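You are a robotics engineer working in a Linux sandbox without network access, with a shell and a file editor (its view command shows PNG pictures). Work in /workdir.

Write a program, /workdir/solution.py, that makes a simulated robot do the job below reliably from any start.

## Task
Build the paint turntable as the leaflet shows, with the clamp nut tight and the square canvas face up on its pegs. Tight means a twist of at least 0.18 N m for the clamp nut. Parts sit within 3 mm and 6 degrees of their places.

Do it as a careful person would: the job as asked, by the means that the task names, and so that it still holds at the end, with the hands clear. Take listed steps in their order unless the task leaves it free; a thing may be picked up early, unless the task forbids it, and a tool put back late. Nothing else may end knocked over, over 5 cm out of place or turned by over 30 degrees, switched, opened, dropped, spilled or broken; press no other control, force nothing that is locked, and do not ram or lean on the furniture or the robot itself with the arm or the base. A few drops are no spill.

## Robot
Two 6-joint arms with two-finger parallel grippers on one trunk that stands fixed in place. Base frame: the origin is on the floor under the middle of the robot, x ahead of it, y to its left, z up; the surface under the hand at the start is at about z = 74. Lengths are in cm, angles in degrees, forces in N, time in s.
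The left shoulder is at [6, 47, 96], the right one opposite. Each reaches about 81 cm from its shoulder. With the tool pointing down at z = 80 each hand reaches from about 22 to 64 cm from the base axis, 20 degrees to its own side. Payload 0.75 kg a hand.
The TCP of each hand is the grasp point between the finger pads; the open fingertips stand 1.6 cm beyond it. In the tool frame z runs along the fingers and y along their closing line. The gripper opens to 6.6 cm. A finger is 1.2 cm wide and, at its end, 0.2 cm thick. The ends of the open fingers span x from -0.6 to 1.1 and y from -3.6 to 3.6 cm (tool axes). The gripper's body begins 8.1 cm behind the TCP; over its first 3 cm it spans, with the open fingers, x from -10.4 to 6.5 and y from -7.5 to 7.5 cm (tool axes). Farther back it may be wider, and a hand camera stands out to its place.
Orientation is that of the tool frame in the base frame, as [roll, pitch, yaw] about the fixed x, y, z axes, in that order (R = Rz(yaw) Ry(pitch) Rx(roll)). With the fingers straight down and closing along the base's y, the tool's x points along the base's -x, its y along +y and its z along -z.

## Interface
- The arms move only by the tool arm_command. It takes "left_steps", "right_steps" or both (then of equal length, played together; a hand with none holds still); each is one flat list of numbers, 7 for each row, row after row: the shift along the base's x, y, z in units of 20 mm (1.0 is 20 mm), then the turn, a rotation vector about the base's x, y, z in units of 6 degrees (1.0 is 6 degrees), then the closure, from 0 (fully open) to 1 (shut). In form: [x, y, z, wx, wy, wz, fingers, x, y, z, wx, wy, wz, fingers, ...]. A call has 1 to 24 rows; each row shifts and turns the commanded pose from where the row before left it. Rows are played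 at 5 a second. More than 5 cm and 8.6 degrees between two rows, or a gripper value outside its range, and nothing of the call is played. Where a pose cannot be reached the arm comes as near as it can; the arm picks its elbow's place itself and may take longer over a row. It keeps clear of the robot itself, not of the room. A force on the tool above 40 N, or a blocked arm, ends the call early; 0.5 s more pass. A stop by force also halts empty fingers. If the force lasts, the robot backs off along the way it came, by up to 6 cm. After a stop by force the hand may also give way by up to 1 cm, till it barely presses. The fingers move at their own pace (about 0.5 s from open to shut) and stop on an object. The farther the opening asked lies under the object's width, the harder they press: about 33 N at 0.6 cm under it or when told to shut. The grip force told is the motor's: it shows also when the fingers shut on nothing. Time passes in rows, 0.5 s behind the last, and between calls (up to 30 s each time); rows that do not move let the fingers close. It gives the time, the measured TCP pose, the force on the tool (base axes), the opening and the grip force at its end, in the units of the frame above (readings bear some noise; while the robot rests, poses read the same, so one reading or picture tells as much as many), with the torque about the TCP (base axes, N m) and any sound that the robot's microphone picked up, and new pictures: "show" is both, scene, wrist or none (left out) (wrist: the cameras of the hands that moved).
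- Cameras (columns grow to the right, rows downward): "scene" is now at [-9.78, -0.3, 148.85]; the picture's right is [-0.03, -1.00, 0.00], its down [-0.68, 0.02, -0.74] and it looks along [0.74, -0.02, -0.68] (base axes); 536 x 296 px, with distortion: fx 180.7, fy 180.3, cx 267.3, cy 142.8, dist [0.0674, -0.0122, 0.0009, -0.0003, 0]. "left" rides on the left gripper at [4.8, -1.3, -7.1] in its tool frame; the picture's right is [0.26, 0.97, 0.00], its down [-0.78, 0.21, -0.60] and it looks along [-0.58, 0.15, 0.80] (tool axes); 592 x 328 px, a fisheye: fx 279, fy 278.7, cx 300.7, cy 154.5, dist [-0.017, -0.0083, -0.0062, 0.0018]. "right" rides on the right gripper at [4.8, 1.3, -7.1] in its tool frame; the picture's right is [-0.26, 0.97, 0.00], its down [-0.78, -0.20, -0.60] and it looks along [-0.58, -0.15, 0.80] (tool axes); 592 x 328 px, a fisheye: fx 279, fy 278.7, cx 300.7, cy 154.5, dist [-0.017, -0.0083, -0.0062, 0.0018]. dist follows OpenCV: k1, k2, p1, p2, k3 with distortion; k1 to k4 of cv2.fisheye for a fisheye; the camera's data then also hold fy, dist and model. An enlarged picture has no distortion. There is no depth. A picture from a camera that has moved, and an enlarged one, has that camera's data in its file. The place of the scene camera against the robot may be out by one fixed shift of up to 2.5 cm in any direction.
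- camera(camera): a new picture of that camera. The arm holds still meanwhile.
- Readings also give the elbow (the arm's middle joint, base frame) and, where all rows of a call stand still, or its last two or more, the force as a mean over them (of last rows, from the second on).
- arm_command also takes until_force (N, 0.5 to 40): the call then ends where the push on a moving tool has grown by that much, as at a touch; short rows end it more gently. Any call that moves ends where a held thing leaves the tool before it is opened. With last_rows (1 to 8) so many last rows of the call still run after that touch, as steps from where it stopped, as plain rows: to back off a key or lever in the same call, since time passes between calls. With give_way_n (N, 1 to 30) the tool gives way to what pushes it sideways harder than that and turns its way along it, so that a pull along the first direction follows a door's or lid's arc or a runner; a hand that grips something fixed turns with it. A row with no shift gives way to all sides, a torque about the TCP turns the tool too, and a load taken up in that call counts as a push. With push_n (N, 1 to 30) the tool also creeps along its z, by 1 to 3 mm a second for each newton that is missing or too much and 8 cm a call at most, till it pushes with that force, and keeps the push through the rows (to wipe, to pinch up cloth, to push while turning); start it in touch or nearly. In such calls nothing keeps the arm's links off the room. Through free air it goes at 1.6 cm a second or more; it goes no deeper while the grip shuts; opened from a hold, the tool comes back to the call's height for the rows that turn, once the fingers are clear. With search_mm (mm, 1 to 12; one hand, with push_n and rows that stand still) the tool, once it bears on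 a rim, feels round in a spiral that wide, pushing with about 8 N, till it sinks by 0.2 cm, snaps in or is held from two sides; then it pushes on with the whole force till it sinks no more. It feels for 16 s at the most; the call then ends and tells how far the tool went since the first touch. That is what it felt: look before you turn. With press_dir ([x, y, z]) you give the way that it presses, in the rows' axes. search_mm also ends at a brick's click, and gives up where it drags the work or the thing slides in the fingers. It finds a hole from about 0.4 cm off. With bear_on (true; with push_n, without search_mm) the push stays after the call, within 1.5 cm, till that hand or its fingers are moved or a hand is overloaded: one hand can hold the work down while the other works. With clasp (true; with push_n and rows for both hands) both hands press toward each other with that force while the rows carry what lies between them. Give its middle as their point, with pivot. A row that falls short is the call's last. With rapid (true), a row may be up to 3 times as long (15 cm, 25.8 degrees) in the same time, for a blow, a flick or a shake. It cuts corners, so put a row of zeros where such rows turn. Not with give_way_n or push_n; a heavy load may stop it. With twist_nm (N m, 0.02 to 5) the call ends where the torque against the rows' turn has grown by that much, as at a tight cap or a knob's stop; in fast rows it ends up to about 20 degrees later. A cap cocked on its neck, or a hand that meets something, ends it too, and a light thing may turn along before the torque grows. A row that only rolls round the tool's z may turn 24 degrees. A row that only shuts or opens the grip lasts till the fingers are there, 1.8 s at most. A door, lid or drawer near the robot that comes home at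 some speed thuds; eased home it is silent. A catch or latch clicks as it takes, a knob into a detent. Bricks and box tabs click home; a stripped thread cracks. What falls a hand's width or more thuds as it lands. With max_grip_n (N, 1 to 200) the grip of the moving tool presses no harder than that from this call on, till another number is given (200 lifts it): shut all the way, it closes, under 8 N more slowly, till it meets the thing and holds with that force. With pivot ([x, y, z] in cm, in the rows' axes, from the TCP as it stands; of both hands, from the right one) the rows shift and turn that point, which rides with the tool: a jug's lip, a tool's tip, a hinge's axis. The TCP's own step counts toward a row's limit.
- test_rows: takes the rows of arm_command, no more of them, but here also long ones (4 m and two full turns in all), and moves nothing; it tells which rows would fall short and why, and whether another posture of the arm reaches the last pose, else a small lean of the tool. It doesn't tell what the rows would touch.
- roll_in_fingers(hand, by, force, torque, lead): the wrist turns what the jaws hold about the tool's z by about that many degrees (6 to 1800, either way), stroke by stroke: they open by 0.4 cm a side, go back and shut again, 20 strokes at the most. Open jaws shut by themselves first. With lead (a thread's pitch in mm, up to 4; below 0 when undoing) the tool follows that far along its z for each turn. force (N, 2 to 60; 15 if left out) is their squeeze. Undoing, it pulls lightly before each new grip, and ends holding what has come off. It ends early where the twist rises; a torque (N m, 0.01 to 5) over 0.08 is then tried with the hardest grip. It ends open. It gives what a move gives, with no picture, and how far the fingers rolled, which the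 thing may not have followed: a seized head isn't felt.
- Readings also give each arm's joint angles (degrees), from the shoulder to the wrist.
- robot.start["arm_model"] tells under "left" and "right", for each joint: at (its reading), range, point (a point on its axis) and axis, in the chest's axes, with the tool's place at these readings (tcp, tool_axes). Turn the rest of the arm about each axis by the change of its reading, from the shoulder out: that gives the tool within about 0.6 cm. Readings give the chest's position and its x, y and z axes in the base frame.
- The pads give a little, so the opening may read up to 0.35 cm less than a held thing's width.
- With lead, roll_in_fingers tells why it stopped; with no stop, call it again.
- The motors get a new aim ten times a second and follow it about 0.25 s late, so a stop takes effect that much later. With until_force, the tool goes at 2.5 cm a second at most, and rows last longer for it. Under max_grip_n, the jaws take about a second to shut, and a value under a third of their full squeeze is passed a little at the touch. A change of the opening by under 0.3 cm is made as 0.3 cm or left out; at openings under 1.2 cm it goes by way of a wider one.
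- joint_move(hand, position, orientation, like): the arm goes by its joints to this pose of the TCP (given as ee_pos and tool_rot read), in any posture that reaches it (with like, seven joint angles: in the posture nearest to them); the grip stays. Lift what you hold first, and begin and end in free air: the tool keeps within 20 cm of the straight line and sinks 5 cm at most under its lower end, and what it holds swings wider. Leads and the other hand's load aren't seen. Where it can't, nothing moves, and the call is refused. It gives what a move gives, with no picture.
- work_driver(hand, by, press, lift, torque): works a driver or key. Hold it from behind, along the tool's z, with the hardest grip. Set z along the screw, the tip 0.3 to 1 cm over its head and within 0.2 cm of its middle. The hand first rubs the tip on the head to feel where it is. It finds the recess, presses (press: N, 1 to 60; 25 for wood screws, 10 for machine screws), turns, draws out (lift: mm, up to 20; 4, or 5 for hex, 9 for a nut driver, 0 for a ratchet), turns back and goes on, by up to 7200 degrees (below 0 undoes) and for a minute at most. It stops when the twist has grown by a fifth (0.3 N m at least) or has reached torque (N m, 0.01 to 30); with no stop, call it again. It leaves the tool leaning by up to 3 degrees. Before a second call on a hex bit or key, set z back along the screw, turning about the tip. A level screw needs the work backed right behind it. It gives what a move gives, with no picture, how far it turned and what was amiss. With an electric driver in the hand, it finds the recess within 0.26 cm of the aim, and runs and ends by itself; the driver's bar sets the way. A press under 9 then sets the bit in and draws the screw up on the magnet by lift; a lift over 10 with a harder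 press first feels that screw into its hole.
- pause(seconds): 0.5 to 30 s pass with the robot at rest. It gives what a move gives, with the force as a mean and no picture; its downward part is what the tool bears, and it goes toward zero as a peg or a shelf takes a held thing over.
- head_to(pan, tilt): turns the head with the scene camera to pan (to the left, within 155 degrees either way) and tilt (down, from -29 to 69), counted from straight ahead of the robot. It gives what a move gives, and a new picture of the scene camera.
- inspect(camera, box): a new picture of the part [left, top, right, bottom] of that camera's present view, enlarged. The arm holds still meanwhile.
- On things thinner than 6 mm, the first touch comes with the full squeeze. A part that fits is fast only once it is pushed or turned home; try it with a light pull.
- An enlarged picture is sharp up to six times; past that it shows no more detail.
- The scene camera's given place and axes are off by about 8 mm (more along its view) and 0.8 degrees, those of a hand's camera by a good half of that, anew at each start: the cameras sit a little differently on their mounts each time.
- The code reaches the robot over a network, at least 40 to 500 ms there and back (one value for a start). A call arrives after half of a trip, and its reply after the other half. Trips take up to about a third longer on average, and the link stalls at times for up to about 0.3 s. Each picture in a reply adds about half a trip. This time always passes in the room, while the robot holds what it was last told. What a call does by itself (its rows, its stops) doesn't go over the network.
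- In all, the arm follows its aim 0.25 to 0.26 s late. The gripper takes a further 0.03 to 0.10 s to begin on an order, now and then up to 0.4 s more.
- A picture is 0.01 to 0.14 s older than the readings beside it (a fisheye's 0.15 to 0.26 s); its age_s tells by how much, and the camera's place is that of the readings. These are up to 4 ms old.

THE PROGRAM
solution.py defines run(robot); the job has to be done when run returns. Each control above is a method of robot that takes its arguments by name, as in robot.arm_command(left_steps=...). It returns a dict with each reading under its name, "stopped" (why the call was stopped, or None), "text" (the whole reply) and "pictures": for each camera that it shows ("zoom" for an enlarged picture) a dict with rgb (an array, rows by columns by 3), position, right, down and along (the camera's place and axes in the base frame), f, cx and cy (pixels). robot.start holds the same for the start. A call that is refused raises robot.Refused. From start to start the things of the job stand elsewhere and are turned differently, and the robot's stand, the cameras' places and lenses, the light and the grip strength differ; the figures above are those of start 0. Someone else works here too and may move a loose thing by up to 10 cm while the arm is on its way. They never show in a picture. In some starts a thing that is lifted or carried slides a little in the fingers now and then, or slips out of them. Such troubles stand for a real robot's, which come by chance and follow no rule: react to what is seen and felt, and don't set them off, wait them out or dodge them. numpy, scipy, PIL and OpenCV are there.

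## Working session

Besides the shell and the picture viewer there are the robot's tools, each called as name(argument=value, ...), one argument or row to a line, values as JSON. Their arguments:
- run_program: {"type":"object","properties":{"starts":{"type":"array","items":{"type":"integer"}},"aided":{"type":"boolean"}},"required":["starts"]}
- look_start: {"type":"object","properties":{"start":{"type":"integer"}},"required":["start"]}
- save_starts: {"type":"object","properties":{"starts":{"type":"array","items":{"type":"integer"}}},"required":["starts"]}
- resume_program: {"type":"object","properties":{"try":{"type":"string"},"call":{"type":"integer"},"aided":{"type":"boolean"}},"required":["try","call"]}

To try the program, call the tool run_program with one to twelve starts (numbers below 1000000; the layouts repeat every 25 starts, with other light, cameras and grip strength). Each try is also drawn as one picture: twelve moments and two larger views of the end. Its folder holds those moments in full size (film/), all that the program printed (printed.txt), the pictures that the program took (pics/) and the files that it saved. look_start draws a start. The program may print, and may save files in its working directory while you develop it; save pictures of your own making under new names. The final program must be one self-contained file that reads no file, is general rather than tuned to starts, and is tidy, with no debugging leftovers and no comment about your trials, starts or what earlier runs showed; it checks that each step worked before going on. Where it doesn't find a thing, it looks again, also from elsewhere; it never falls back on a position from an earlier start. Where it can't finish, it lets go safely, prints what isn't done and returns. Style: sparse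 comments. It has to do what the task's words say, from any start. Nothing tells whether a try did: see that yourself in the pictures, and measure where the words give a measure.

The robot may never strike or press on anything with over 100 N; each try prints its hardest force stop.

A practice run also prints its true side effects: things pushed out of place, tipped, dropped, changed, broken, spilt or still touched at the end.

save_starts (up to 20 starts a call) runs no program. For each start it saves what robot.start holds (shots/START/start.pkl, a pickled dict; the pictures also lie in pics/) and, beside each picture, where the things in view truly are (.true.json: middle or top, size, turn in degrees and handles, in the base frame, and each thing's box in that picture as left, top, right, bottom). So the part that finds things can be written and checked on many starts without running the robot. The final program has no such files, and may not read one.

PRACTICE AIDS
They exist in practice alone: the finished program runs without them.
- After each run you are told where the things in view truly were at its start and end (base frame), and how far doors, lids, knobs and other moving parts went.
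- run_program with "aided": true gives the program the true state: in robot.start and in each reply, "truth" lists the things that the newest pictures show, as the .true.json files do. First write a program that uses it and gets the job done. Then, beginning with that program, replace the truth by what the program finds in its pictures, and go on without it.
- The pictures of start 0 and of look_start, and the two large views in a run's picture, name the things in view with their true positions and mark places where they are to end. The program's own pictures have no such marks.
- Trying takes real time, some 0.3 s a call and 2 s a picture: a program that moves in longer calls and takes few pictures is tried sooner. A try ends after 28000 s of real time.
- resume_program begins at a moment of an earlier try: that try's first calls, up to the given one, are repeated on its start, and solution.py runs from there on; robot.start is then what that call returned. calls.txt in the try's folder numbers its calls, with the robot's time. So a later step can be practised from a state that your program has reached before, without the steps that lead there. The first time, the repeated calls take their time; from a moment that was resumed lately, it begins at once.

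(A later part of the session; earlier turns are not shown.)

```bash
cd /workdir && cat src/h_handle.py
```

```text
# ---------------------------------------------------------------- taking and setting down

SOFT_GRIP, LIGHT_GRIP = 9, 2


def retreat(tool, kind=None):
    """The way by which a hand comes and goes, so that its camera keeps the part in view."""
    return -tool[:3, 2] if kind is CANVAS else unit(EZ - 2 * tool[:3, 2])


class Handler(Bench):
    """Finds loose parts, takes them and sets them down."""

    def blinds(self):
        """What may hide a loose part from a camera."""
        return Group([(PLATFORM_MODEL, pose()), (LEAFLET_MODEL, self.leaflet)]
                     + self.fixed_bodies()[1:] + self.rotor_bodies()
                     + [(thing.kind.solid, thing.T) for thing in self.things if thing.kind not in LOOSE])

    def wanted(self, kind):
        return kind.count - sum(thing.kind is kind for thing in self.on_base + self.on_rotor)

    def found(self, kind):
        """The known parts of a kind that are still to be built in; a stray one comes before all others."""
        things = [thing for thing in self.things if thing.kind is kind]
        return [thing for thing in things if thing.stray] or things

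    def loose_in(self, view, centre, halves, kinds):
        plan = Plan(view, centre, halves, self.ground, self.blinds())
        return [thing for kind in kinds if self.wanted(kind) for thing in plan.find(kind, 6 + kind.count)
                if not any(kind is ghost.kind and np.linalg.norm(thing.middle - ghost.middle) < 2 for ghost in self.ghosts)]

    def survey(self, rows=(12, 42)):
        """Finds the loose parts from the head."""
        self.park()
        found = []
        for x, y in itertools.product((-10, 12), rows):
            centre, halves = apply(self.ground.board, [x, y, 0]), np.array([14, 19])
            view = self.overview(centre + Block(np.r_[-halves, -1], np.r_[halves, 3]).corners)
            found += self.loose_in(view, centre, halves, LOOSE)
        self.things = [thing for thing in self.things if thing.kind not in LOOSE] + sort_out(found, self.wanted, view)

    def hover(self, hand, point, distance=7.0):
        """Brings a hand to where its camera looks down at a point."""
        for lean in range(10, 70, 8):
            T = pose(point, tool_axes(heading(point - hand.shoulder), lean * DEG))
            T = shifted(T, retreat(T) * distance)
            if hand.strain(hand.joints(T)) < 0.6 and self.room(hand, [hand.joints(T)], hand.shape(OPENING), self.bodies())[0][0] > 1:
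                break
        self.park(self.other(hand))
        hand.closure = 0.0
        self.travel(hand, T)

    def hunt(self, kind):
        """Looks all over the table for a missing part, first from the head and then from the hands."""
        self.survey((-48, -18, 12, 42))
        for x, y in ((-14, 44), (-14, 24), (6, 44), (6, 24), (-10, 4), (8, 4), (-12, -16), (8, -16)):
            if self.found(kind):
                return
            hand, centre = self.left if y > 0 else self.right, apply(self.ground.board, [x, y, 0])
            try:
                self.hover(hand, centre, 19)
            except Trouble:
                continue
            view = hand.look()
            self.things += sort_out([thing for thing in self.loose_in(view, centre, np.array([14, 14]), [kind])
                                     if thing.score > 0.3 and not mistaken(thing, self.things, view)], self.wanted, view)

    def fit_on_rotor(self, views, kind, poses, shifts):
        """The best fit of a part that lies on the turntable, starting from any of the poses and shifts."""
        screen, focus = Group(self.rotor_bodies()), views[0].f[0]
        starts = search(views[0], kind.solid, poses, shifts, int(focus / 200) + 1, 4, screen)
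        return max((Fit(views, kind.solid, T, [0.3, 0.3, 0.1, 0.15, 0.15, 0.15], (int(focus / 100) + 4, 4), screen=screen) for T in starts),
                   key=lambda f: f.score)

    def fallen_in(self, view, kind):
        """A part that has missed the stud, and leans on it or lies beside it on the arms."""
        deck, found = apply(self.base @ self.rotor, EZ * (FLANGE + ARM_HEIGHT)), []
        plan = Plan(view, deck, np.full(2, 16), self.ground, Group([]))
        for tilt in np.array([0, 20, 35, 50, 62, 74]) * DEG:
            poses = [pose(deck + EZ * kind.radius * np.sin(tilt) + 0.6 * flat(a), swing(EZ, np.cos(tilt) * EZ + np.sin(tilt) * flat(a)))
                     for a in np.arange(0, 360, 12 if tilt else 360) * DEG]
            fit = self.fit_on_rotor([view], kind, poses, lattice(0.12, *[0.9 if tilt else 4.5] * 2, 0))
            found.append(Thing(kind, fit.T, fit.score * plan.filling(kind, fit.T) * min(2 * fit.seen, 1), True))
        print('fallen', [(round(t.score, 2), t.middle, round(angle_between(t.T[:3, 2], EZ) / DEG)) for t in found])  #dev
        return max(found, key=lambda thing: thing.score)

    def leaning_panel(self, views, kind):
        """The wall or canvas about the rack that best explains the edges which the known panels leave over."""
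        rack, screen = self.ground.board @ pose([0, -29, 0]), Group(self.lying() + self.fixed_bodies())
        for view, (solid, T) in itertools.product(views, self.lying() + [(BOARD_MODEL, self.ground.board)]):
            T = Fit([view], solid, T, [0.3] * 3 + [0.02] * 3, (8, 4), screen=screen).T
            for uv in Trace(view, solid, T, 1, screen).uv:
                cv2.circle(view.blind, np.rint(uv).astype(int), 3, 1, -1)
        upright = pose([0, -CANVAS_HEIGHT / 2, CANVAS_HALF], RACKED_CANVAS[:3, :3]) if kind is CANVAS else pose()
        poses = [rack @ pose(EZ * z, turn(EX * tilt * DEG)) @ upright for z in (0, 1.5) for tilt in range(-72, 73, 4)]
        shifts = (lattice(0.25, 2.7, 15, 0) * [3, 1, 1]) @ rack[:3, :3].T
        found = []
        for start in [T for view in views for T in search(view, kind.solid, poses, shifts, 3, 10)]:
            T = Fit(views, kind.solid, start, [1, 1, 0.6, 0.1, 0.1, 0.1], (12, 8, 5), screen=screen).T
            fits = [Fit([view], kind.solid, T, [0.2] * 3 + [0.005] * 3, (6, 4), screen=screen) for view in views]
            found.append(Thing(kind, T, np.mean([(fit.score - 0.3) * fit.seen for fit in fits])))
        return max(found, key=lambda thing: thing.score)

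    def hunt_panel(self, kind):
        """Looks for a wall or the canvas that has slipped: back in a free slot of the rack, or else leaning there."""
        board = self.ground.board
        for slot in RACKED_WALLS[::-1] if kind is WALL else [RACKED_CANVAS]:
            thing = Thing(kind, board @ slot)
            if all(abs((thing.middle - other.middle) @ board[:3, 1]) > 2 for other in self.things if other.kind not in LOOSE):
                self.hover(self.right, thing.middle + [-5, 0, 5], 12)
                if self.spot_racked(self.right.look(), thing, 8) and thing.score > 0.5:
                    self.things.append(thing)
                    return
        views = []
        for y in (-36, -22):
            self.hover(self.right, apply(board, [-6, y, 8]), 17)
            views.append(self.right.look())
        self.park()
        views.append(self.overview(apply(board, Block((-20, -50, 0), (20, -12, 15)).corners)))
        for k, view in enumerate(views): keep(view, f'{self.robot.n}_lean{k}')  #dev
        thing = self.leaning_panel(views, kind)
        print('leaning', thing.middle, thing.score, show(offset(thing.T, pose())))  #dev
        self.things += [thing] * bool(thing.score > 0.13)

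    def spot(self, view, thing, scope):
        """Looks for a part within `scope` of where it was, and notes where it is."""
        kind = thing.kind
        self.last_view = view  #dev
        if thing.stray:
            if kind in THREADED:
                fit = self.fit_on_rotor([view], kind, [thing.T], lattice(0.1, 0.5, 0.5, 0.25))
                thing.T = fit.T if fit.score > 0.35 else thing.T
            return True
        if kind not in LOOSE:
            return self.spot_racked(view, thing, scope)
        halves = np.full(2, scope + kind.radius + 2.5)
        plan = Plan(view, thing.middle, halves, self.ground, self.blinds(), 0.08 if scope < 4 and not kind.long else 0.12)
        rest = [known for known in self.things if known is not thing]
        found = [other for other in plan.find(kind, 4 if scope < 4 else 9) + [plan.track(thing, 0.8)]
                 if np.linalg.norm(other.middle - thing.middle) < max(scope, 4.5 * kind.long) and other.score > 0.25
                 and not mistaken(other, rest, view) and all(np.linalg.norm(other.middle - known.middle) > 1.5 for known in rest)]
        if found:
            best = max(found, key=lambda other: other.score - 0.03 * np.linalg.norm(other.middle - thing.middle))
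            thing.T, thing.score = kind.nearest(best.T, thing.T), best.score
        return bool(found)

    def spot_racked(self, view, thing, scope):
        screen = Group([(other.kind.solid, other.T) for other in self.things if other is not thing and other.kind not in LOOSE])
        shifts = lattice(0.2, scope, 0.5, 0.3) @ self.ground.board[:3, :3].T
        starts = [thing.T] + search(view, thing.kind.solid, [thing.T], shifts, 2, 3, screen)
        foot = pose([*thing.middle[:2], BOARD], self.ground.board[:3, :3])
        sigma = play(foot, thing.T, [1, 0.25, 0.2, 0.04, 0.01, 0.015])
        fit = max((Fit([view], thing.kind.solid, T, sigma, (6, 3), thing.T, screen) for T in starts), key=lambda f: f.score)
        if fit.score > 0.35:
            thing.T, thing.score = fit.T, fit.score
        return fit.score > 0.35

    def ways(self, hand, kind, T, opening, grasps=None, without=None, by=0.0):
        """For each grasp the cost and the tool pose of the best way to apply it to a part at T, the turntable turned `by`."""
        grasps = grasps or kind.grasps
        tools = [T @ S @ G for G in grasps for S in kind.turns]
        cost = np.array([1.5 * (1 + tool[2, 2]) if tool[2, 2] < 0.1 else np.inf for tool in tools])
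        for i in np.flatnonzero(np.isfinite(cost)):
            q = hand.joints(tools[i])
            cost[i] += 3 * hand.strain(q) + 0.1 * abs(q[5]) if hand.strain(q) <= self.most_strain else np.inf
            cost[i] += sum(2 for B in self.blunders if np.linalg.norm(offset(tools[i], B) / np.repeat([3, 25 * DEG], 3)) < 1)
        shape, standing = hand.shape(min(span(kind, grasps[0]) + opening, OPENING)), self.standing()
        floors = [body for body in standing if body[0] in (TABLE_MODEL, BOARD_MODEL, PLATE_MODEL)]
        built = [body for body in standing if body[0] not in (TABLE_MODEL, BOARD_MODEL, PLATE_MODEL)]
        built += self.rotor_bodies(by)
        for up, back in ((0, 0), (0, 2.5), (4.5, 0), (0, 2.8 if kind is CANVAS else 6), (2.2, 0)):
            rows = cost.reshape(-1, len(kind.turns))
            rows[rows > rows.min(1, keepdims=True) + (2.5 if up or back else 1e3)] = np.inf
            some = np.flatnonzero(np.isfinite(cost))
            if not len(some):
                break
            postures = [hand.joints(shifted(tools[i], up * EZ + back * retreat(tools[i], kind))) for i in some]
            low, spare, free = self.room(hand, postures, shape, floors * (not up), built + [(kind.solid, T)] * (not up), self.lying(without))
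            cost[some] += 6 * ramp(low, 0.04, -0.12) + 0.5 * ramp(spare, 0.7, 0) + 2.5 * ramp(free, 1.1, 0.1) ** 2
            strained = np.array([hand.strain(q) for q in postures]) > self.most_strain
            cost[some[(np.minimum(spare, low) < -0.12) | (free < 0.1) | strained]] = np.inf
        rows = cost.reshape(-1, len(kind.turns))
        return rows.min(1), [tools[i * len(kind.turns) + k] for i, k in enumerate(rows.argmin(1))]

    def pick(self, hand, thing, G):
        """Takes a part with grasp G. Returns False if the part turns out not to be where it was thought to be."""
        kind, hand.span = thing.kind, span(thing.kind, G)
        for distance, scope in ((7.0, 3.0), (2.5, 1.2)):
            options = [(*self.ways(hand, kind, thing.T, opening, [G], thing), opening) for opening in (1.2, 2.0)]
            cost, (tool,), opening = min(options, key=lambda option: option[0][0] - 0.3 * option[2])
            if np.isinf(cost[0]):
                return False
            hand.closure = 1 - min(hand.span + opening, OPENING) / OPENING
            self.travel(hand, shifted(tool, retreat(tool, kind) * distance))
            before, wide = thing.T, hand.look() if scope > 2 or kind.long else None
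            near = wide if kind.long else hand.look(thing.middle + lattice(1, 1, 1, 0) * (scope + kind.radius + 1))
            if not (self.spot(near, thing, scope) or self.spot(wide or hand.look(), thing, 13)):
                self.things.remove(thing)
                self.ghosts += [thing] * (not kind.long)
                raise Trouble(f"the {kind.name} is not where it was")
            if np.linalg.norm(thing.T[:3, 3] - before[:3, 3]) > scope or angle_between(thing.T[:3, 2], before[:3, 2]) > 0.2 + 0.07 * scope:
                return False
            for other in self.things:
                if scope > 2 and other is not thing and other.kind in LOOSE and np.linalg.norm(other.middle - thing.middle) < 12:
                    self.spot(wide, other, 1.5)
        tool = thing.T @ inv(before) @ tool
        hand.go(shifted(tool, 0.1 * EZ), step=1.2)
        hand.settle(tool, 0.15, weight=(1, 1, 1.5, 1, 1, 1), tries=5)
        if hand.T[2, 3] < tool[2, 3] + 0.45:
            hand.fingers(0, SOFT_GRIP)
        if hand.closure < 1 or not hand.gripping():
            self.blunders.append(tool)
            self.things = [other for other in self.things if other is not thing or kind in LOOSE]
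            hand.fingers(hand.span + opening)
            hand.go(shifted(hand.T, retreat(tool, kind) * 6), step=1.5)
            raise Trouble(f"the fingers missed the {kind.name}")
        hand.fingers(0)
        self.things.remove(thing)
        hand.held = Thing(kind, inv(G))
        self.lift(hand, 4.5)
        self.check_load(hand, [self.load_view(hand)], askew=30 * DEG * hand.crooked())
        return True

    def lift(self, hand, by):
        hand.follow([self.raised(hand, hand.T, hand.T[2, 3] + z) for z in np.arange(1.5, by + 0.1, 1.5)])

    def let_go(self, hand, opening=0.9):
        kind, hand.held = hand.held.kind, None
        hand.fingers(kind.width + opening)
        hand.go(shifted(hand.T, retreat(hand.T, kind) * (2.8 if kind is CANVAS else 4.5)), step=1.5, free=False)

    def put_down(self, hand, goal, tool):
        """Sets the held part down on the ground."""
        kind = hand.held.kind
        self.travel(hand, shifted(self.aimed(hand, goal, tool), (3 if kind in LOOSE else 4.5) * EZ))
        self.check_load(hand, [self.load_view(hand)], askew=7 * DEG * hand.crooked())
        tool = self.aimed(hand, goal)
        hand.go(shifted(tool, 0.25 * EZ), step=1.2)
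        hand.settle(shifted(tool, 0.03 * EZ), 0.1, weight=(0.3, 0.3, 1, 1.5, 1.5, 0.5), tries=4, free=False)
        T = hand.T @ hand.held.T
        if kind in LOOSE:
            R = swing(T[:3, 2], max((R[:, 2] for R in kind.rests), key=lambda axis: axis @ T[:3, 2])) @ T[:3, :3]
            T = self.ground.dropped(kind, pose(apply(T, kind.middle) - R @ kind.middle, R))
        self.things.append(Thing(kind, T))
        self.let_go(hand, 0.9 + hand.crooked())

    def load_view(self, hand):
        return hand.look(None if hand.held.kind.long else apply(hand.T @ hand.held.T, hand.held.kind.solid.bounds.corners * 1.3))

    def check_load(self, hand, views, screen=(), aside=0.04, askew=0.0):
        """Measures how the held part sits in the fingers; it may be off their middle by `aside` and their faces by `askew`."""
        kind, T, views = hand.held.kind, hand.T @ hand.held.T, [view.whole for view in views]
        if not hand.gripping():
            hand.held = None
            raise Trouble(f"the {kind.name} slipped out of the fingers")
        screen = Group(hand.finger_bodies() + list(screen))
        body = Squashed(kind.solid, min((hand.gap + 0.18) / kind.width, 1)) if kind is WASHER else kind.solid
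        pad = hand.T @ pose([0.2, 0, 1.1])
        slide, pivot = (1.3, 57 * DEG) if kind in ARMS else (0.7, 17 * DEG)
        starts = [pad @ pose(R=turn(way)) @ inv(pad) @ T for way in lattice(8 * DEG, askew, 17 * DEG if askew else pivot, askew)]
        shifts = lattice(0.2 if askew else 0.1, slide, aside, slide) @ pad[:3, :3].T
        starts = [T] + search(views[0], body, starts, shifts, int(views[0].f[0] / 150) + 1, 6 if kind in ARMS else 3, screen)
        sigma = play(pad, T, [0.4, aside, 0.4, 0.025 + askew, 0.2, 0.025 + askew])
        fit = max((Fit(views, body, S, sigma, (int(views[0].f[0] / 70) + 4, 4), T, screen) for S in starts),
                  key=lambda f: f.evidence if kind in ARMS else f.score)
        hand.held = Thing(kind, inv(hand.T) @ fit.T, fit.score)
        self.last_view = views[-1]  #dev
        return fit.score

    def check_base(self, hand, views):
        """Measures the base's pose as this hand finds it."""
        body = Group(self.fixed_parts())
        screen = Group(hand.load() + self.rotor_bodies())
        starts = [self.base] + search(views[0], body, [self.anchor], lattice(0.15, 0.3, 0.3, 0.3), 3, 2, screen)
        sigma = [0.3, 0.3, 0.3, 0.012, 0.012, 0.012]
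        fit = max((Fit(views[:1], body, T, sigma, (8, 4), self.anchor, screen) for T in starts), key=lambda f: f.score)
        if fit.score < 0.25:
            raise Trouble("the base is not where it was")
        if fit.score > 0.4:
            self.ground.base = Fit(views, body, fit.T, sigma, (8, 4), self.anchor, screen).T if len(views) > 1 else fit.T
        return fit.score

    def base_view(self, margin=0.0):
        view = self.overview(apply(self.anchor, Block((-15 - margin, -15 - margin, 0), (15 + margin, 15 + margin, 14)).corners))
        view.screen = Group([body for hand in self.hands for body in hand.bodies(hand.T, hand.gap) + [hand.forearm()]])
        return view

    def align_head(self):
        """Makes the head's close pictures agree with the hands on the base's place."""
        self.anchor = self.base
        fit = Fit([self.base_view()], Group(self.fixed_parts()), self.anchor, [0.5, 0.5, 0.5, 0.003, 0.003, 0.01], (6, 3, 3),
                  screen=Group(self.rotor_bodies()))
        if fit.score > 0.5:
            self.head = self.anchor @ inv(fit.T) @ self.head

    def witness(self):
        """A close picture from the head, by which the base is found anew."""
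        body = Group(self.fixed_parts())
        for scope, step, turns in ((0.6, 0.15, [0]), (12, 0.4, range(-30, 31, 3))):
            view = self.base_view(scope)
            screen = Group(self.left.load() + self.right.load() + self.rotor_bodies() + self.lying())
            starts = search(view, body, [self.anchor @ spin(a * DEG) for a in turns], lattice(step, scope, scope, 0), 2, 3, screen)
            fit = max((Fit([view], body, T, [0.5, 0.5, 0.01, 0.0005, 0.0005, 0.02], (5, 3), screen=screen) for T in starts),
                      key=lambda f: f.score)
            print('witness %.2f' % fit.score, fit.count, show(offset(fit.T, self.anchor)))  #dev
            if fit.score > 0.5:
                self.ground.base = self.anchor = level(fit.T, BOARD)
                return view
        raise Trouble("the base is not to be seen")

    def witnesses(self):
        """Close pictures from the head and from the left hand, both placed by the base that they show."""
        place, right = apply(self.anchor, [-9, 33, 24]), self.right
        if np.linalg.norm(self.left.T[:3, 3] - place) > 3:
            self.left.closure = 0.0
            self.travel(self.left, pose(place, tool_axes(heading(self.anchor[:3, 3] - place), 15 * DEG)))
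        views = [self.witness()]
        view = self.left.look(apply(self.anchor, Block((-14, -14, 0), (14, 14, 13)).corners))
        view.whole, view.screen = view, Group(right.bodies(right.T, right.gap) + [right.forearm()])
        screen = Group(right.load() + self.rotor_bodies() + self.fixed_bodies()[len(BASE.members):] + self.lying())
        starts = search(view, BASE, [self.anchor], lattice(0.2, 0.8, 0.8, 0.8), 2, 3, screen)
        fit = max((Fit([view], BASE, T, [0.4] * 3 + [0.008] * 3, (6, 3, 3), self.anchor, screen) for T in starts), key=lambda f: f.score)
        print('left sees %.2f' % fit.score, fit.count, show(offset(fit.T, self.anchor)))  #dev
        view.T = self.anchor @ inv(fit.T) @ view.T
        return views + [view] * bool(fit.score > 0.4)

    def check_rotor(self, hand, views, scope):
        """Measures the turntable's pose, which may have turned by `scope`; a bare hub shows its turn only by its square."""
        body, T = Group(self.turning_parts()), self.base @ pose(EZ * HUB_SEAT) @ spin(heading(self.rotor[:3, 0]))
        screen = Group(hand.load() + [(HAND_MODEL, self.other(hand).T)])
        if len(self.on_rotor) == 1 and len(Trace(views[0], SQUARE_MODEL, T, 1, screen).uv) < 80:
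            scope = 0.0
        turned = [T @ spin(a) for a in lattice(3 * DEG, scope)[:, 0]]
        starts = [T] + search(views[0], body, turned, lattice(0.1, 0.11, 0.11, 0.11), int(views[0].f[0] / 200) + 1, 3, screen)
        sigma = play(T, T, [0.06, 0.06, 0.04, 0.008, 0.008, 0.5 if scope else 1e-4])
        reaches = (int(views[-1].f[0] / 100) + 4, 4)
        fit = max((Fit(views, body, S, sigma, reaches, T, screen) for S in starts), key=lambda f: f.score)
        if fit.score > 0.3:
            self.rotor = inv(self.base) @ fit.T
        self.last_view = views[-1]  #dev
        return fit.score

    def aimed(self, hand, goal, tool=None):
        """The tool pose near `tool` that brings the held part to goal."""
        return hand.held.kind.nearest(goal, (hand.T if tool is None else tool) @ hand.held.T) @ inv(hand.held.T)

    def lower(self, hand, tool, entry):
        """Eases the held part down to a tool pose, which it may first touch `entry` above it.

        The shoulder alone makes the step into touch, since the other joints would jerk the part aside.
        """
        point, kind = hand.held.T[:3, 3], hand.held.kind
        arc = jacobian(hand.shoulder, hand.joints(tool), point)[:3, 1]

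        def at(height):
            return shifted(tool, EZ * min(height, entry) + arc / arc[2] * max(height - entry, 0))

        stuck, waited, lowest = 0, 0, np.inf
        while True:
            height = -hand.error(tool, point, 1)[2]
            miss = np.linalg.norm(hand.error(at(height), point, (1, 1, 0, 0, 0, kind.lever[2] - 3)))
            if entry + 0.05 < height < entry + 0.5 and miss > (0.09 if kind.long else 0.06) and waited < 8:
                waited += 1
                hand.inch(at(max(height, entry + 0.2)), point, (1, 1, 0.3) + kind.lever)
                continue
            stuck, lowest = (0, height) if height < lowest - 0.08 else (stuck + 1, lowest)
            if height < 0.1 or stuck >= 3 + 3 * (height > entry + 0.15):
                return
            touching, free = stuck and height < entry + 0.12, height > entry + 0.4
            step = 0.3 + 0.05 * stuck * (not touching or not kind.long)
            if kind is PEG and height < entry + 0.5:
                hand.follow([hand.read - np.eye(6)[1] * (min(height, 0.3) + 0.05 * stuck) / arc[2]], free)
            elif entry - 0.1 < height < entry + 0.5 and not touching:
                hand.follow([hand.read - np.eye(6)[1] * step / arc[2]], free)
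            else:
                hand.inch(at(max(height - step, -0.15)), point, (1, 1, 1) + kind.lever, free, True)

    def press(self, hand, R, tip, goal, most):
        """Bears straight down with a point of the tool till it sinks no more. Returns its height over the point `goal`."""
        force, aside, stuck, lowest = 0.0, np.zeros(3), 0, np.inf
        while stuck < 2:
            height = apply(hand.T, tip)[2] - goal[2]
            if height < -0.5:
                break
            target = goal + EZ * max(height - 0.35, -0.4)
            hand.lean_on(pose(target + aside - R @ tip, R), -EZ * force, tip)
            short = target - apply(hand.T, tip)
            stuck, lowest = (stuck + (force >= most), lowest) if height > lowest - 0.1 else (0, height)
            force, aside = np.clip(force - 11 * short[2], 0, most), np.clip(aside + 0.6 * short * [1, 1, 0], -0.6, 0.6)
        height = apply(hand.T, tip)[2] - goal[2]
        hand.lean_on(hand.T, -EZ * force / 3, tip)
        return height
```

```bash
cd /workdir && cat src/i_build.py
```

```text
# ---------------------------------------------------------------- building

Leg = collections.namedtuple("Leg", "thing hand G tool seat by T")


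class Builder(Handler):

    def stages(self, thing):
        """Free places where a part may be set down for another grip."""
        kind, found = thing.kind, []
        spots = [apply(self.base, [x, y, 0]) for x, y in ((-10.5, 5.5), (-11, -1), (-5.5, 10.5), (-7.5, 7.5), (-8, 2), (2, 11))]
        spots += [apply(self.ground.board, [x, y, 0]) for x, y in ((-6, 20), (-5, 29), (-4, 38), (4, 24), (4, 34))]
        tilts = [] if kind is PEG else [np.eye(3)]
        if kind is PEG or kind is HUB and thing.T[2, 2] < 0.7:
            tilts += [turn(EZ * a * DEG) @ kind.rests[-1 if kind is PEG else 1] for a in range(0, 360, 60)]
        if kind.long:
            tilts = [turn(EZ * a * DEG) for a in (0, 45, 90, 135)]
        bodies = [body for body in self.bodies(thing) if body[0] not in (TABLE_MODEL, BOARD_MODEL, PLATE_MODEL)]
        for R in tilts:
            fitting = []
            for spot in spots:
                T = self.ground.dropped(kind, pose(spot - R @ kind.middle, R))
                cloud = np.vstack([apply(T, kind.cloud) + z * EZ for z in (0, 2.2, 4.4)])
                if np.ptp(self.ground.height(cloud * 1.0)) == 0 and clearance(np.c_[cloud, np.full(len(cloud), 1.2)][None], bodies)[0] > 0:
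                    fitting.append(T)
            found += fitting if len(tilts) == 1 else fitting[:2] + fitting[2:][-2:]
        return found

    def route(self, kind, goals):
        """The first leg of the cheapest way to bring a part of this kind to any goal (a seat, and a turn of the turntable)."""
        known = {}

        def costs(node, hand, thing):
            if (id(node), hand) not in known:
                seat, by, T = node
                known[id(node), hand] = self.ways(hand, kind, T, 0.6 if seat else 1.2, None, thing, by)
            return known[id(node), hand]

        def legs(a, b, thing):
            for hand in self.hands:
                if np.isfinite(costs(a, hand, thing)[0]).any():
                    put, tools = costs(b, hand, thing)
                    steep = np.array([ramp(-tool[2, 2], 0.8, 0.65) for tool in tools]) * 3 * (kind in ARMS)
                    total = costs(a, hand, thing)[0] + (1.5 * put + steep + self.bother(hand, *b) if b[0] else put + 1.5)
                    yield total.min(), Leg(thing, hand, kind.grasps[total.argmin()], tools[total.argmin()], *b)

        ends = [(seat, by, self.place_of(seat, by)) for seat, by in goals]
        starts = [(thing, (None, 0.0, thing.T)) for thing in self.found(kind)]
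        best = min([option for thing, start in starts for end in ends for option in legs(start, end, thing)] + [(np.inf, None)], key=first)
        if best[0] < 4.5 or not starts or kind not in LOOSE:
            return best[1]
        thing, start = min(starts, key=lambda item: min(costs(item[1], hand, item[0])[0].min() for hand in self.hands))
        waiting = [(None, 0.0, T) for T in self.stages(thing)]
        reached, (cost, leg, node) = {}, (0.0, None, start)
        while cost + 1.5 < best[0]:
            for other in waiting:
                for more, step in legs(node, other, thing):
                    if cost + more < reached.get(id(other), (np.inf,))[0]:
                        reached[id(other)] = cost + more, leg or step, other
            if not reached:
                break
            cost, leg, node = reached.pop(id(min(reached.values(), key=first)[2]))
            waiting = [other for other in waiting if other is not node]
            best = min([best] + [(cost + more, leg) for end in ends for more, _ in legs(node, end, thing)], key=first)
        print('route', best[0], len(known))  #dev
        return best[1]

    def snatch(self, thing, grasps=None):
        """A leg that takes a part by any grasp, only to set it down elsewhere."""
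        grasps = grasps or thing.kind.grasps + SLANTING_GRASPS.get(thing.kind, [])
        slant = np.array([3 * max(G[2, 2] + 0.6, 0) for G in grasps]) * (thing.kind not in (HUB, PEG))
        totals = [(self.ways(hand, thing.kind, thing.T, 1.2, grasps, thing)[0] + slant, hand) for hand in self.hands]
        total, hand = min(totals, key=lambda item: item[0].min())
        print('snatch', thing.kind.name, total)  #dev
        return Leg(thing, hand, grasps[total.argmin()], None, None, 0.0, None) if np.isfinite(total.min()) else None

    def detour(self, thing):
        """A leg that sets aside a part which has no way to its seat, or else a neighbour that hinders the hand."""
        leg, things = self.snatch(thing), self.things
        neighbours = [other for other in things if other is not thing and other.kind in LOOSE]
        for other in sorted(neighbours, key=lambda other: np.linalg.norm(other.middle - thing.middle))[:3]:
            if leg is None:
                self.things = [kept for kept in things if kept is not other]
                hinders, self.things = self.snatch(thing), things
                leg = hinders and self.snatch(other)
        for grasps in END_GRASPS * (thing.kind is PEG):
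            leg = leg or self.snatch(thing, grasps)
        return leg

    def rakings(self, hand, thing):
        """Ways for shut fingers to draw one end of a lying arm toward the shoulder: cost, and tool poses."""
        end = min((apply(thing.T, [x, 0, ARM_HEIGHT / 2]) for x in (-7.4, 7.4)), key=lambda end: np.linalg.norm(end - hand.shoulder))
        way = flat(heading(thing.T[:3, 0]) + np.pi / 2)
        way *= np.sign(way @ (hand.shoulder - end))
        tips = end + np.outer(np.linspace(-3.3, 2.1, 10), way)
        tips[:, 2] = [self.ground.height(tip + lattice(0.9, 0.9, 0.9, 0)).max() + 0.48 for tip in tips]
        for lean, swivel, roll in itertools.product(range(0, 55, 3), (-30, -15, 0, 15, 30), (-90, 0, 90)):
            R = tool_axes(heading(end - hand.shoulder) + swivel * DEG, lean * DEG) @ about_z(roll * DEG)
            tools = [pose(tip - R @ FINGERTIP, R) for tip in [tips[0] + 4 * EZ, *tips, tips[-1] + 4 * EZ]]
            joints = [hand.joints(T) for T in tools]
            strain = max(hand.strain(q) for q in joints)
            if strain < self.most_strain:
                spare, free = self.room(hand, joints, hand.shape(0.0), self.standing() + self.rotor_bodies(), self.lying(thing))
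                behind, = self.room(hand, joints[:2], hand.shape(0.0), [(thing.kind.solid, thing.T)])
                if min(spare.min(), behind.min()) > 0:
                    yield 2 * strain - 4 * R[:, 2] @ way + 3 * ramp(free.min(), 1.0, -0.5) + ramp(behind.min(), 0.8, 0.1), tools

    def nearer(self, point):
        return min(self.hands, key=lambda hand: np.linalg.norm(point - hand.shoulder))

    def has_shifted(self, thing):
        """Looks at a part from close by, and tells whether it lies elsewhere than was thought."""
        hand, before = self.nearer(thing.middle), thing.middle
        self.hover(hand, thing.middle, 9)
        if not self.spot(hand.look(), thing, 13):
            self.things.remove(thing)
            return True
        return np.linalg.norm(thing.middle - before) > 1

    def rake(self, thing):
        """Swings an arm that no grip can reach into a better place, if the fingertips get to it."""
        hand = self.nearer(thing.middle)
        cost, tools = min([*self.rakings(hand, thing), (np.inf, None)], key=first)
        print('rake', cost, tools and tools[1])  #dev
        if tools is None:
            return False
        hand.closure = 1.0
        self.travel(hand, tools[0])
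        hand.settle(tools[1], 0.15, weight=(1, 1, 1.5, 1, 1, 1), tries=4)
        hand.go(*tools[2:-1], step=1.0, free=False)
        hand.go(shifted(tools[-3], 0.3 * EZ), tools[-1], step=1.5)
        self.survey()
        return True

    def set_aside(self, hand):
        """Sets the held part down on any free place, as level as the grip allows."""
        kind, options = hand.held.kind, [(np.inf, None, None)]
        for T, roll in itertools.product(self.stages(Thing(kind, hand.T @ hand.held.T)), (0, -10, 10, -20, 20, -32, 32)):
            T = self.ground.dropped(kind, T @ pose(R=turn(EX * roll * DEG)))
            (cost,), (tool,) = self.ways(hand, kind, T, 0.9 + hand.crooked(), [inv(hand.held.T)])
            options.append((cost + abs(roll) / 10, T, tool))
        cost, T, tool = min(options, key=first)
        print('set aside', cost, T)  #dev
        if np.isinf(cost):
            raise Trouble(f"there is no place to set the {kind.name} down")
        self.put_down(hand, T, tool)

    def bother(self, hand, seat, by, T):
        """The further cost of a goal: for turning the turntable, for a hole that the nut hides, and for a wall's slant."""
        outward, home = (point - self.base[:3, 3] for point in (T[:3, 3], hand.shoulder))
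        behind = seat.kind is PEG and abs(wrap(heading(outward) - heading(home))) > 125 * DEG
        return (0.7 + 0.2 * abs(by)) * (by != 0) + 2 * behind + 3 * angle_between(seat.T[:3, 2], EZ) * (seat.kind is WALL)

    def goals(self, seats):
        """For each eighth of a turn the seat that gets there soonest, and the turn that it takes."""
        kind, found = seats[0].kind, {}
        period = 8 if kind is PEG else 4 if kind.long else 2
        for k in (0, 1, -1, 2, -2, 3, -3, 4):
            for seat in seats:
                found.setdefault((round(heading(seat.T[:3, 0]) / (45 * DEG)) + k) % period, (seat, k * 45 * DEG))
        return list(found.values())

    def fetch(self, seats):
        """Takes a part so that it can be put in one of the seats, turning the turntable or changing the grip on the way."""
        kind, turns = seats[0].kind, 2 * (seats[0].kind in (BLUE, WASHER, NUT, PEG))
        if self.leg and self.leg.hand.held:
            return self.leg
        for _ in range(14):
            if kind in LOOSE and not self.found(kind):
                self.hunt(kind)
            if kind not in LOOSE and sum(thing.kind is kind for thing in self.things) < self.wanted(kind):
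                self.hunt_panel(kind)
            if not self.found(kind):
                self.ghosts = []
                raise Trouble(f"the {kind.name} is not to be found")
            leg = self.route(kind, self.goals(seats) if turns else [(seat, 0.0) for seat in seats])
            thing = self.found(kind)[0]
            if leg is None and kind in LOOSE:
                leg = self.detour(thing)
            if leg is None and not (turns and np.linalg.norm(thing.middle - self.base[:3, 3]) < 16):
                if kind in LOOSE and (self.has_shifted(thing) or kind.long and self.rake(thing)):
                    continue
                if self.most_strain == UTMOST_STRAIN:
                    raise Trouble(f"the {kind.name} is out of reach")
                self.most_strain = UTMOST_STRAIN
                continue
            if leg: print('leg', kind.name, leg.hand.name, leg.G[:3,3], *(() if leg.T is None else ('lean %.0f' % np.degrees(angle_between(leg.tool[:3,2],-EZ)), bool(leg.seat), np.degrees(leg.by), leg.T[:3,3])))  #dev
            if leg is None or leg.by:
                self.turn_to(heading(self.rotor[:3, 0]) + (leg.by if leg else 40 * DEG), 8 * DEG)
                turns -= 1
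                continue
            if kind in LOOSE:
                self.park(self.other(leg.hand))
            if not self.pick(leg.hand, leg.thing, leg.G):
                continue
            if leg.T is None or leg.hand.crooked():
                self.set_aside(leg.hand)
            elif leg.seat is None:
                self.put_down(leg.hand, leg.T, leg.tool)
            else:
                self.leg = leg
                return leg
            self.most_strain = 1.0
        raise Trouble(f"the {kind.name} cannot be taken")

    def place_of(self, seat, by=0.0):
        return self.base @ self.rotor @ spin(by) @ seat.T if seat.turning else self.base @ seat.T

    def measure(self, hand, seat):
        """Measures the held part and its seat in the same pictures."""
        kind, T = hand.held.kind, hand.T @ hand.held.T
        if kind not in LOOSE:
            views = self.witnesses()
            self.last_view, self.last_wide = views[0], views[-1]  #dev
            if self.check_load(hand, views, self.rotor_bodies() + self.fixed_bodies() + self.lying(), 0.3, 2 * DEG) < 0.3:
                raise Trouble(f"the {kind.name} is not to be seen in the fingers")
            self.last_view, self.last_wide = views[0], views[-1]  #dev
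            return
        mouth = apply(self.place_of(seat), EZ * seat.rims[0])
        part = lattice(1.8, 1.8, 1.8, 0) + kind.middle if kind.long else kind.solid.bounds.corners * 1.2
        wide, near = hand.look(), hand.look(np.vstack([apply(T, part), mouth + lattice(1.5, 1.5, 1.5, 0)]))
        if self.check_load(hand, [wide, near] if kind.long else [near], self.rotor_bodies()) < 0.8 * kind.clarity:
            raise Trouble(f"the {kind.name} is not to be seen in the fingers")
        self.check_base(hand, [wide] if seat.turning else [wide, near])
        if seat.turning:
            self.check_rotor(hand, [near] if len(self.on_rotor) == 1 else [wide, near], 10 * DEG)
        self.last_view, self.last_wide = near, wide  #dev

    def aim(self, hand, seat):
        """The tool pose that seats the held part, how high the part stands over its seat, and whether it is in."""
        self.measure(hand, seat)
        self.note('', hand, seat)  #dev
        tool = self.aimed(hand, self.place_of(seat))
        feet = apply(hand.held.T, seat.kind.feet)
        misses = (apply(hand.T, feet) - apply(tool, feet)) @ level(self.place_of(seat), 0)[:3, :3]
        height = misses[:, 2].max()
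        return tool, height, height < seat.safe and np.abs(misses[:, :2]).max() < 1 or (np.abs(misses) < seat.mouth).all()

    def insert(self, hand, seat, tool):
        """Sets the held part into its seat. It is lifted and aimed anew when it lands on the rim, but never once it is in."""
        self.travel(hand, shifted(self.aimed(hand, self.place_of(seat), tool), EZ * (seat.entry + (1.8 if seat.kind in LOOSE else 2.8))))
        if seat.kind is PEG:
            hand.fingers(0, LIGHT_GRIP)
        (tool, height, _), grip = self.aim(hand, seat), hand.held.T
        if seat.entry > seat.rims[0]:
            hand.settle(shifted(tool, EZ * (seat.entry + 0.45)), 0.14, hand.held.T[:3, 3])
            self.lower(hand, shifted(tool, EZ * (seat.rims[0] + 0.4)), seat.entry - seat.rims[0] - 0.4)
        drifts = [np.zeros(3)]
        for attempt in range(14):
            rim, room = (seat.rims[0], 0.45) if height > seat.rims[0] - 0.25 or len(seat.rims) == 1 else (seat.rims[1], 0.33)
            probe = max(seat.rest, (rim if seat.kind in ARMS else seat.safe) - 0.5)
            if attempt or seat.entry == seat.rims[0]:
                hand.settle(shifted(tool, EZ * (rim + room)), 0.12, hand.held.T[:3, 3], (1, 1, 0.3 + 0.4 * bool(attempt)) + seat.kind.lever)
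            tool = self.aim(hand, seat)[0]
            aside = flat(2.4 * attempt) * 0.025 * np.sqrt(max(attempt - 2, 0)) - np.mean(drifts, 0).clip(-0.1, 0.1)
            self.lower(hand, shifted(tool, aside + probe * EZ), rim - probe)
            tool, height, entered = self.aim(hand, seat)
            if entered:
                if height > seat.rest + 0.2:
                    self.lower(hand, shifted(tool, seat.rest * EZ), np.inf)
                return
            if np.linalg.norm(offset(hand.held.T, grip)[3:]) > 24 * DEG:
                break
            drifts.append(-hand.error(tool, hand.held.T[:3, 3], 1)[:3] * [1, 1, 0] - aside)
        raise Trouble(f"the {seat.kind.name} does not go in")

    def note(self, *what):  #dev
        pass  #dev
  #dev
    def shoves(self, hand, by):
        """Ways for shut fingers to push an arm round by an angle: cost, and tool poses from behind the arm to its end."""
        way, shape = np.sign(by), hand.shape(0.0)
        bare = shape * [1, 1, 1, 0]
        still = self.standing() + self.lying()
        arms = [heading(self.base[:3, :3] @ self.rotor[:3, :3] @ thing.T[:3, 0]) + side
                for thing in self.on_rotor if thing.kind.long for side in (0, np.pi)]
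        for arm, lean, swivel in itertools.product(arms, (0, 12, 24, 36), (0, -25, 25)):
            R = tool_axes(heading(self.base[:3, 3] - hand.shoulder) + swivel * DEG, lean * DEG)

            def tool(angle):
                return pose(apply(self.base, 5.0 * EZ) + 7.7 * flat(angle) - R @ FINGERTIP, R)

            ends = [hand.joints(tool(arm + by - way * a * DEG)) for a in range(42, 5, -2)]
            if max(hand.strain(ends[0]), hand.strain(ends[-1])) > 1:
                continue
            touching = self.room(hand, ends, bare, self.rotor_bodies(by))[0] < 0
            lag = (43 - 2 * touching.argmax()) * DEG
            turned = np.linspace(-way * 12 * DEG, by, int(abs(by) / (10 * DEG)) + 3)
            tools = [tool(arm + a - way * lag) for a in turned]
            joints = [hand.joints(T) for T in tools]
            strain = max(hand.strain(q) for q in joints + [hand.joints(shifted(tools[k], 6 * EZ)) for k in (0, -1)])
            if touching[0] or not touching.any() or strain > 1:
                continue
            ahead = [self.room(hand, [q], shape, self.rotor_bodies(a + way * 12 * DEG))[0] for q, a in zip(joints, turned)]
            spare = min(self.room(hand, joints, shape, still)[0].min(), np.min(ahead))
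            if spare > 0.2:
                yield 3 * strain + lean / 40 + 2 * ramp(spare, 1.0, 0.2) + 2 * lag, tools

    def sight_rotor(self, hand, scope):
        """Measures the turntable, and tells its two arms apart by their colours."""
        view = hand.look()
        self.check_base(hand, [view])
        if len(self.on_rotor) == 1:
            view = hand.look(apply(self.base @ self.rotor, HUB_MODEL.bounds.corners))
        score = self.check_rotor(hand, [view], scope if len(self.on_rotor) == 2 else min(scope, 46 * DEG))
        if len(self.on_rotor) > 2:
            along = np.array([(x, 0, FLANGE + ARM_HEIGHT) for x in np.arange(-8.4, 8.5, 0.4) if abs(x) > 2])
            blueness = []
            for angle in (0, np.pi / 2):
                uv = view.pixels(apply(self.base @ self.rotor @ spin(angle), along))
                colour = np.log(view.sample(view.rgb, uv[None])[0][view.usable(uv)] + 6.0)
                blueness.append(np.median(colour[:, 2] - colour[:, 0]) if len(colour) > 4 else 0)
            if blueness[0] > blueness[1] + 0.3:
                self.rotor = self.rotor @ spin(np.pi / 2)
                for thing in self.on_rotor:
                    thing.T = spin(-np.pi / 2 * (thing.kind is PEG)) @ thing.T
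        return score

    def turn_to(self, angle, within, period=2 * np.pi):
        """Pushes the turntable round till its yellow arm points the given way."""
        for _ in range(12):
            by = wrap(angle - heading(self.rotor[:3, 0]), period)
            if abs(by) < within:
                return
            for most in np.array([100, 70, 45, 25]) * DEG:
                by = np.clip(by, -most, most)
                options = [(*shove, hand) for hand in self.hands for shove in self.shoves(hand, by - np.sign(by) * DEG)]
                if options:
                    break
            else:
                raise Trouble("no hand can push the turntable round")
            cost, tools, hand = min(options, key=first)
            print('shove', np.degrees(by), hand.name, cost, len(options))  #dev
            self.park(self.other(hand))
            hand.closure = 1.0
            self.travel(hand, shifted(tools[0], 6 * EZ))
            hand.go(*tools, step=1.2, free=False)
            hand.go(nudged(tools[-1], 0.7 * offset(tools[-2], tools[-1])), shifted(tools[-2], 7 * EZ), step=1.5, free=False)
            self.rotor = self.rotor @ spin(by)
            hand.fingers(OPENING)
            self.sight_rotor(hand, 44 * DEG)
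        raise Trouble("the turntable does not stay where it is turned")
```

```bash
cd /workdir && cat src/l_job.py; cat tmp/fal.py
```

```text
# ---------------------------------------------------------------- the job

class Job(Finisher):

    def set_up(self):
        self.find_station()
        self.calibrate()
        self.align_head()
        self.survey()

    def is_home(self, hand, seat, sure):
        """Whether a loose part is seen in its seat. One that hangs above it is noted, to be taken again."""
        part, height = self.sight_part(hand, seat, seat.entry + 0.3)
        home = height < (seat.safe + 0.1 if seat.kind in (BEARING, NUT) else 0.3)
        if part.score > max(seat.kind.clarity, 0.42) and not home:
            self.things.append(part)
        return part.score > sure and home

    def install(self, seats):
        """Puts a loose part into one of the seats, unless an earlier try left it there, and checks that it stays."""
        leg, kind = self.leg, seats[0].kind
        if leg:
            self.hover(leg.hand, apply(self.place_of(leg.seat), EZ * (leg.seat.entry + 2)))
        if not (leg and self.is_home(leg.hand, leg.seat, max(kind.clarity, 0.42) if self.found(kind) else 0.85 * kind.clarity + 0.05)):
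            leg = self.fetch(seats)
            self.insert(leg.hand, leg.seat, leg.tool)
            self.let_go(leg.hand)
            if not self.is_home(leg.hand, leg.seat, kind.clarity):
                raise Trouble(f"the {kind.name} did not stay in its place")
        self.things = [thing for thing in self.things if thing.kind is not kind or kind.count > 1]
        return leg.seat

    def press_bearing(self):
        """Presses the bearing down its spindle with both fingertips, as upright as the reach allows."""
        options = []
        for hand, lean in itertools.product(self.hands, range(0, 41, 2)):
            R = tool_axes(heading(self.base[:3, 3] - hand.shoulder), lean * DEG)
            tip = np.array([0.2 + 0.5 * min(lean / 6, 1), 0, FINGERTIP[2]])
            strain = max(hand.strain(hand.joints(pose(apply(self.base, z * EZ) - R @ tip, R))) for z in (2.5, 8.5))
            if strain < 0.95:
                options.append((lean / 10 + strain, hand, R, tip))
        _, hand, R, tip = min(options, key=first)
        self.park(self.other(hand))
        hand.closure = 0.0
        self.travel(hand, pose(apply(self.base, 9 * EZ) - R @ tip, R))
        for _ in range(4):
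            bearing, height = self.sight_part(hand, BEARING_SEAT, 3.0)
            if bearing.score < 0.25:
                raise Trouble("the bearing is not on its spindle")
            if height < 0.12:
                self.on_base.append(Thing(BEARING, BEARING_SEAT.T))
                return
            top = apply(self.base, EZ * HUB_SEAT) + 0.08 * flat(heading(self.base[:3, 3] - hand.shoulder)) * (R[2, 2] > -0.99)
            hand.fingers(2.0)
            hand.settle(pose(top + EZ * (height + 0.5) - R @ tip, R), 0.08, tip)
            self.press(hand, R, tip, top, 30)
            hand.go(pose(apply(self.base, 9 * EZ) - R @ tip, R), step=1.5, free=False)
            hand.fingers(OPENING)
        raise Trouble("the bearing does not go down")

    def fit_bearing(self):
        self.install([BEARING_SEAT])
        self.press_bearing()

    def fit_hub(self):
        if self.wanted(HUB):
            self.install([HUB_PLACE])
            self.on_rotor.append(Thing(HUB, pose()))
            self.sight_rotor(self.leg.hand, QUARTER)

    def fit_yellow(self):
        seat = self.install(YELLOW_SEATS)
        self.rotor = self.rotor @ spin(heading(seat.T[:3, 0]))
        self.on_rotor.append(Thing(YELLOW, YELLOW_SEATS[0].T))

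    def fit(self, seat):
        self.install([seat])
        self.on_rotor.append(Thing(seat.kind, seat.T))

    def fit_nut(self):
        self.install([NUT_SEAT])
        self.tighten()
        self.on_rotor.append(Thing(NUT, NUT_SEAT.T))

    def empty_holes(self):
        return [seat for seat in PEG_SEATS
                if not any(thing.kind is PEG and np.linalg.norm(thing.T[:3, 3] - seat.T[:3, 3]) < 1 for thing in self.on_rotor)]

    def count_pegs(self):
        self.park()
        views = [self.witness()]
        seen = [seat for seat in PEG_SEATS for peg in [self.sight_built(views, seat, 0.9)]
                if peg.score > 0.5 and peg.T[2, 3] < self.place_of(seat)[2, 3] + 0.6]
        self.on_rotor = [thing for thing in self.on_rotor if thing.kind is not PEG] + [Thing(PEG, seat.T) for seat in seen]

    def fit_pegs(self):
        while self.empty_holes():
            self.leg = None
            seat = self.install(self.empty_holes())
            self.on_rotor.append(Thing(PEG, seat.T))
        self.turn_to(45 * DEG, 3 * DEG, np.pi)
        self.count_pegs()
        if self.empty_holes():
            raise Trouble("a peg has left its hole")

    def free_hands(self):
        """Draws the hands back. They set down a loose part, but keep hold of a wall or the canvas."""
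        for hand in self.hands:
            hand.rest()
            if hand.held and not hand.gripping():
                hand.held = None
            if hand.held:
                self.lift(hand, 4.5)
                if hand.held.kind in LOOSE:
                    self.leg = None
                    self.set_aside(hand)
            elif hand.T[2, 3] < BOARD + 18:
                hand.fingers(min(hand.gap + 1, OPENING))
                hand.go(shifted(hand.T, retreat(hand.T) * 4.5), step=1.5, free=False)

    def recover(self):
        """Frees the hands and looks anew at all that may have changed."""
        self.free_hands()
        self.park()
        self.witness()
        if self.on_rotor:
            hand = self.nearer(self.base[:3, 3])
            self.hover(hand, apply(self.base, 8 * EZ), 9)
            self.sight_rotor(hand, QUARTER)
        if not self.wanted(NUT):
            self.count_pegs()
        self.survey()

    def persist(self, step, recover):
        """Does a step, and after a setback tries it again."""
        for attempt in range(9):
            try:
                if attempt:
                    recover()
                step()
                self.leg, self.most_strain = None, 1.0
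                return True
            except Exception as trouble:
                print("Setback:", trouble)
                if not isinstance(trouble, Trouble): import traceback; traceback.print_exc(file=sys.stdout)  #dev
        return False

    def steps(self):
        """For each step what is amiss without it, how it is done, and how the robot recovers from a setback in it."""
        loose = [("the thrust bearing is not pressed home", self.fit_bearing),
                 ("the hub is not fitted", self.fit_hub),
                 ("the yellow arm is not fitted", self.fit_yellow),
                 ("the blue arm is not fitted", lambda: self.fit(BLUE_SEAT)),
                 ("the washer is not fitted", lambda: self.fit(WASHER_SEAT)),
                 ("the clamp nut is not tight", self.fit_nut),
                 ("the pegs are not all in", self.fit_pegs)]
        panels = [("the canvas is not on its pegs", self.lay_canvas),
                  ("the far wall is not in", lambda: self.stand_wall(3)),
                  ("the right wall is not in", lambda: self.stand_wall(2)),
                  ("the left wall is not in", lambda: self.stand_wall(0)),
                  ("the near wall is not in", lambda: self.stand_wall(1)),
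                  ("the canvas is not in the middle", self.centre_canvas)]
        return [(*step, self.recover) for step in loose] + [(*step, self.free_hands) for step in panels]

    def review(self):
        """What of the finished work is no longer in its place."""
        views = self.witnesses()
        seats = [("the canvas", CANVAS_SEAT)] + [("a wall", wall_seat(side)) for side in range(4)]

        def stays(seat, some):
            part = self.sight_built(some, seat, 1.5)
            return part.score > 0.4 and np.linalg.norm(offset(part.T, self.place_of(seat))[:3]) < 0.5

        return [f"{name} has left its place" for name, seat in seats if not (stays(seat, views) or stays(seat, views[:1]))]

    def withdraw(self):
        """Puts back what is still held and parks the hands."""
        self.free_hands()
        if self.right.held:
            self.put_down(self.right, self.leg.thing.T, self.leg.thing.T @ self.leg.G)
        self.park()


def run(robot):
    job = Job(robot)
    steps = job.steps()
    if job.persist(job.set_up, job.free_hands):
        while steps and job.persist(*steps[0][1:]):
            steps.pop(0)
    undone = [step[0] for step in steps]
    if not undone:
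        job.persist(lambda: undone.extend(job.review()), job.free_hands)
    if not job.persist(job.withdraw, job.free_hands):
        undone.append("the hands are not clear")
    print("Not done: " + "; ".join(undone) + "." if undone else "The turntable is built.")
from dev import *
from tools.pics import pics
import time
class R: start=pickle.load(open(sorted(glob.glob('shots/*/start.pkl'))[0],'rb'))
def placed(run,n,wide,bx,by,yaw):
    p=pics(run); b=Job(R); b.ground=Ground(pose([bx,by,BOARD])); b.anchor=b.base; b.rotor=pose(EZ*HUB_SEAT)@spin(yaw*DEG)
    b.on_rotor=[Thing(HUB,pose()),Thing(YELLOW,YELLOW_SEATS[0].T),Thing(BLUE,BLUE_SEAT.T)]
    w=View(loadpic(p[wide])); v=View(loadpic(p[n]))
    full=Group(BASE.members+[(s,b.rotor@T) for s,T in b.turning_parts()]); eye=pose(w.T[:3,3])
    poses=[eye@pose(R=turn(x))@inv(eye)@b.base for x in lattice(3*DEG,*[6.1*DEG]*3)]
    f=max((Fit([w],full,T,[2]*3+[0.05]*3,(14,6,3)) for T in search(w,full,poses,lattice(0.6,1.8,1.8,1.8),5,12)),key=lambda f:f.score)
    v.T=b.base@inv(f.T)@v.T; w.T=b.base@inv(f.T)@w.T; print(run,n,'placed %.2f'%f.score)
    b.check_rotor(b.left,[w,v],10*DEG)
    return b,v
ims=[]
for run,n,wide,bx,by,yaw in (('runs/080_start101',339,338,45.8,-9,12),('runs/080_start101',349,349,45.8,-9,12),('runs/080_start101',357,356,45.8,-9,12),('runs/080_start48',348,348,50.8,-4,44),('runs/080_start48',356,355,50.8,-4,44)):
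    b,v=placed(run,n,wide,bx,by,yaw); t0=time.time(); t=b.fallen_in(v,WASHER); print('   ->',t.middle,t.T[:3,2],'%.2f'%t.score,'%.1fs'%(time.time()-t0))
    s=1 if v.rgb.shape[0]>400 else 4
    im=draw(v,WASHER.solid,t.T,s); im=draw(v,Group(b.turning_parts()),b.base@b.rotor,s,im=im,col=(255,255,0))
    if s>1:
        u=(v.pixels(t.middle[None])[0]*s).astype(int); im=cv2.getRectSubPix(im,(592,592),tuple(map(float,u)))
    ims.append(im)
mont(ims,'tmp/m.png',3,0.7)
```

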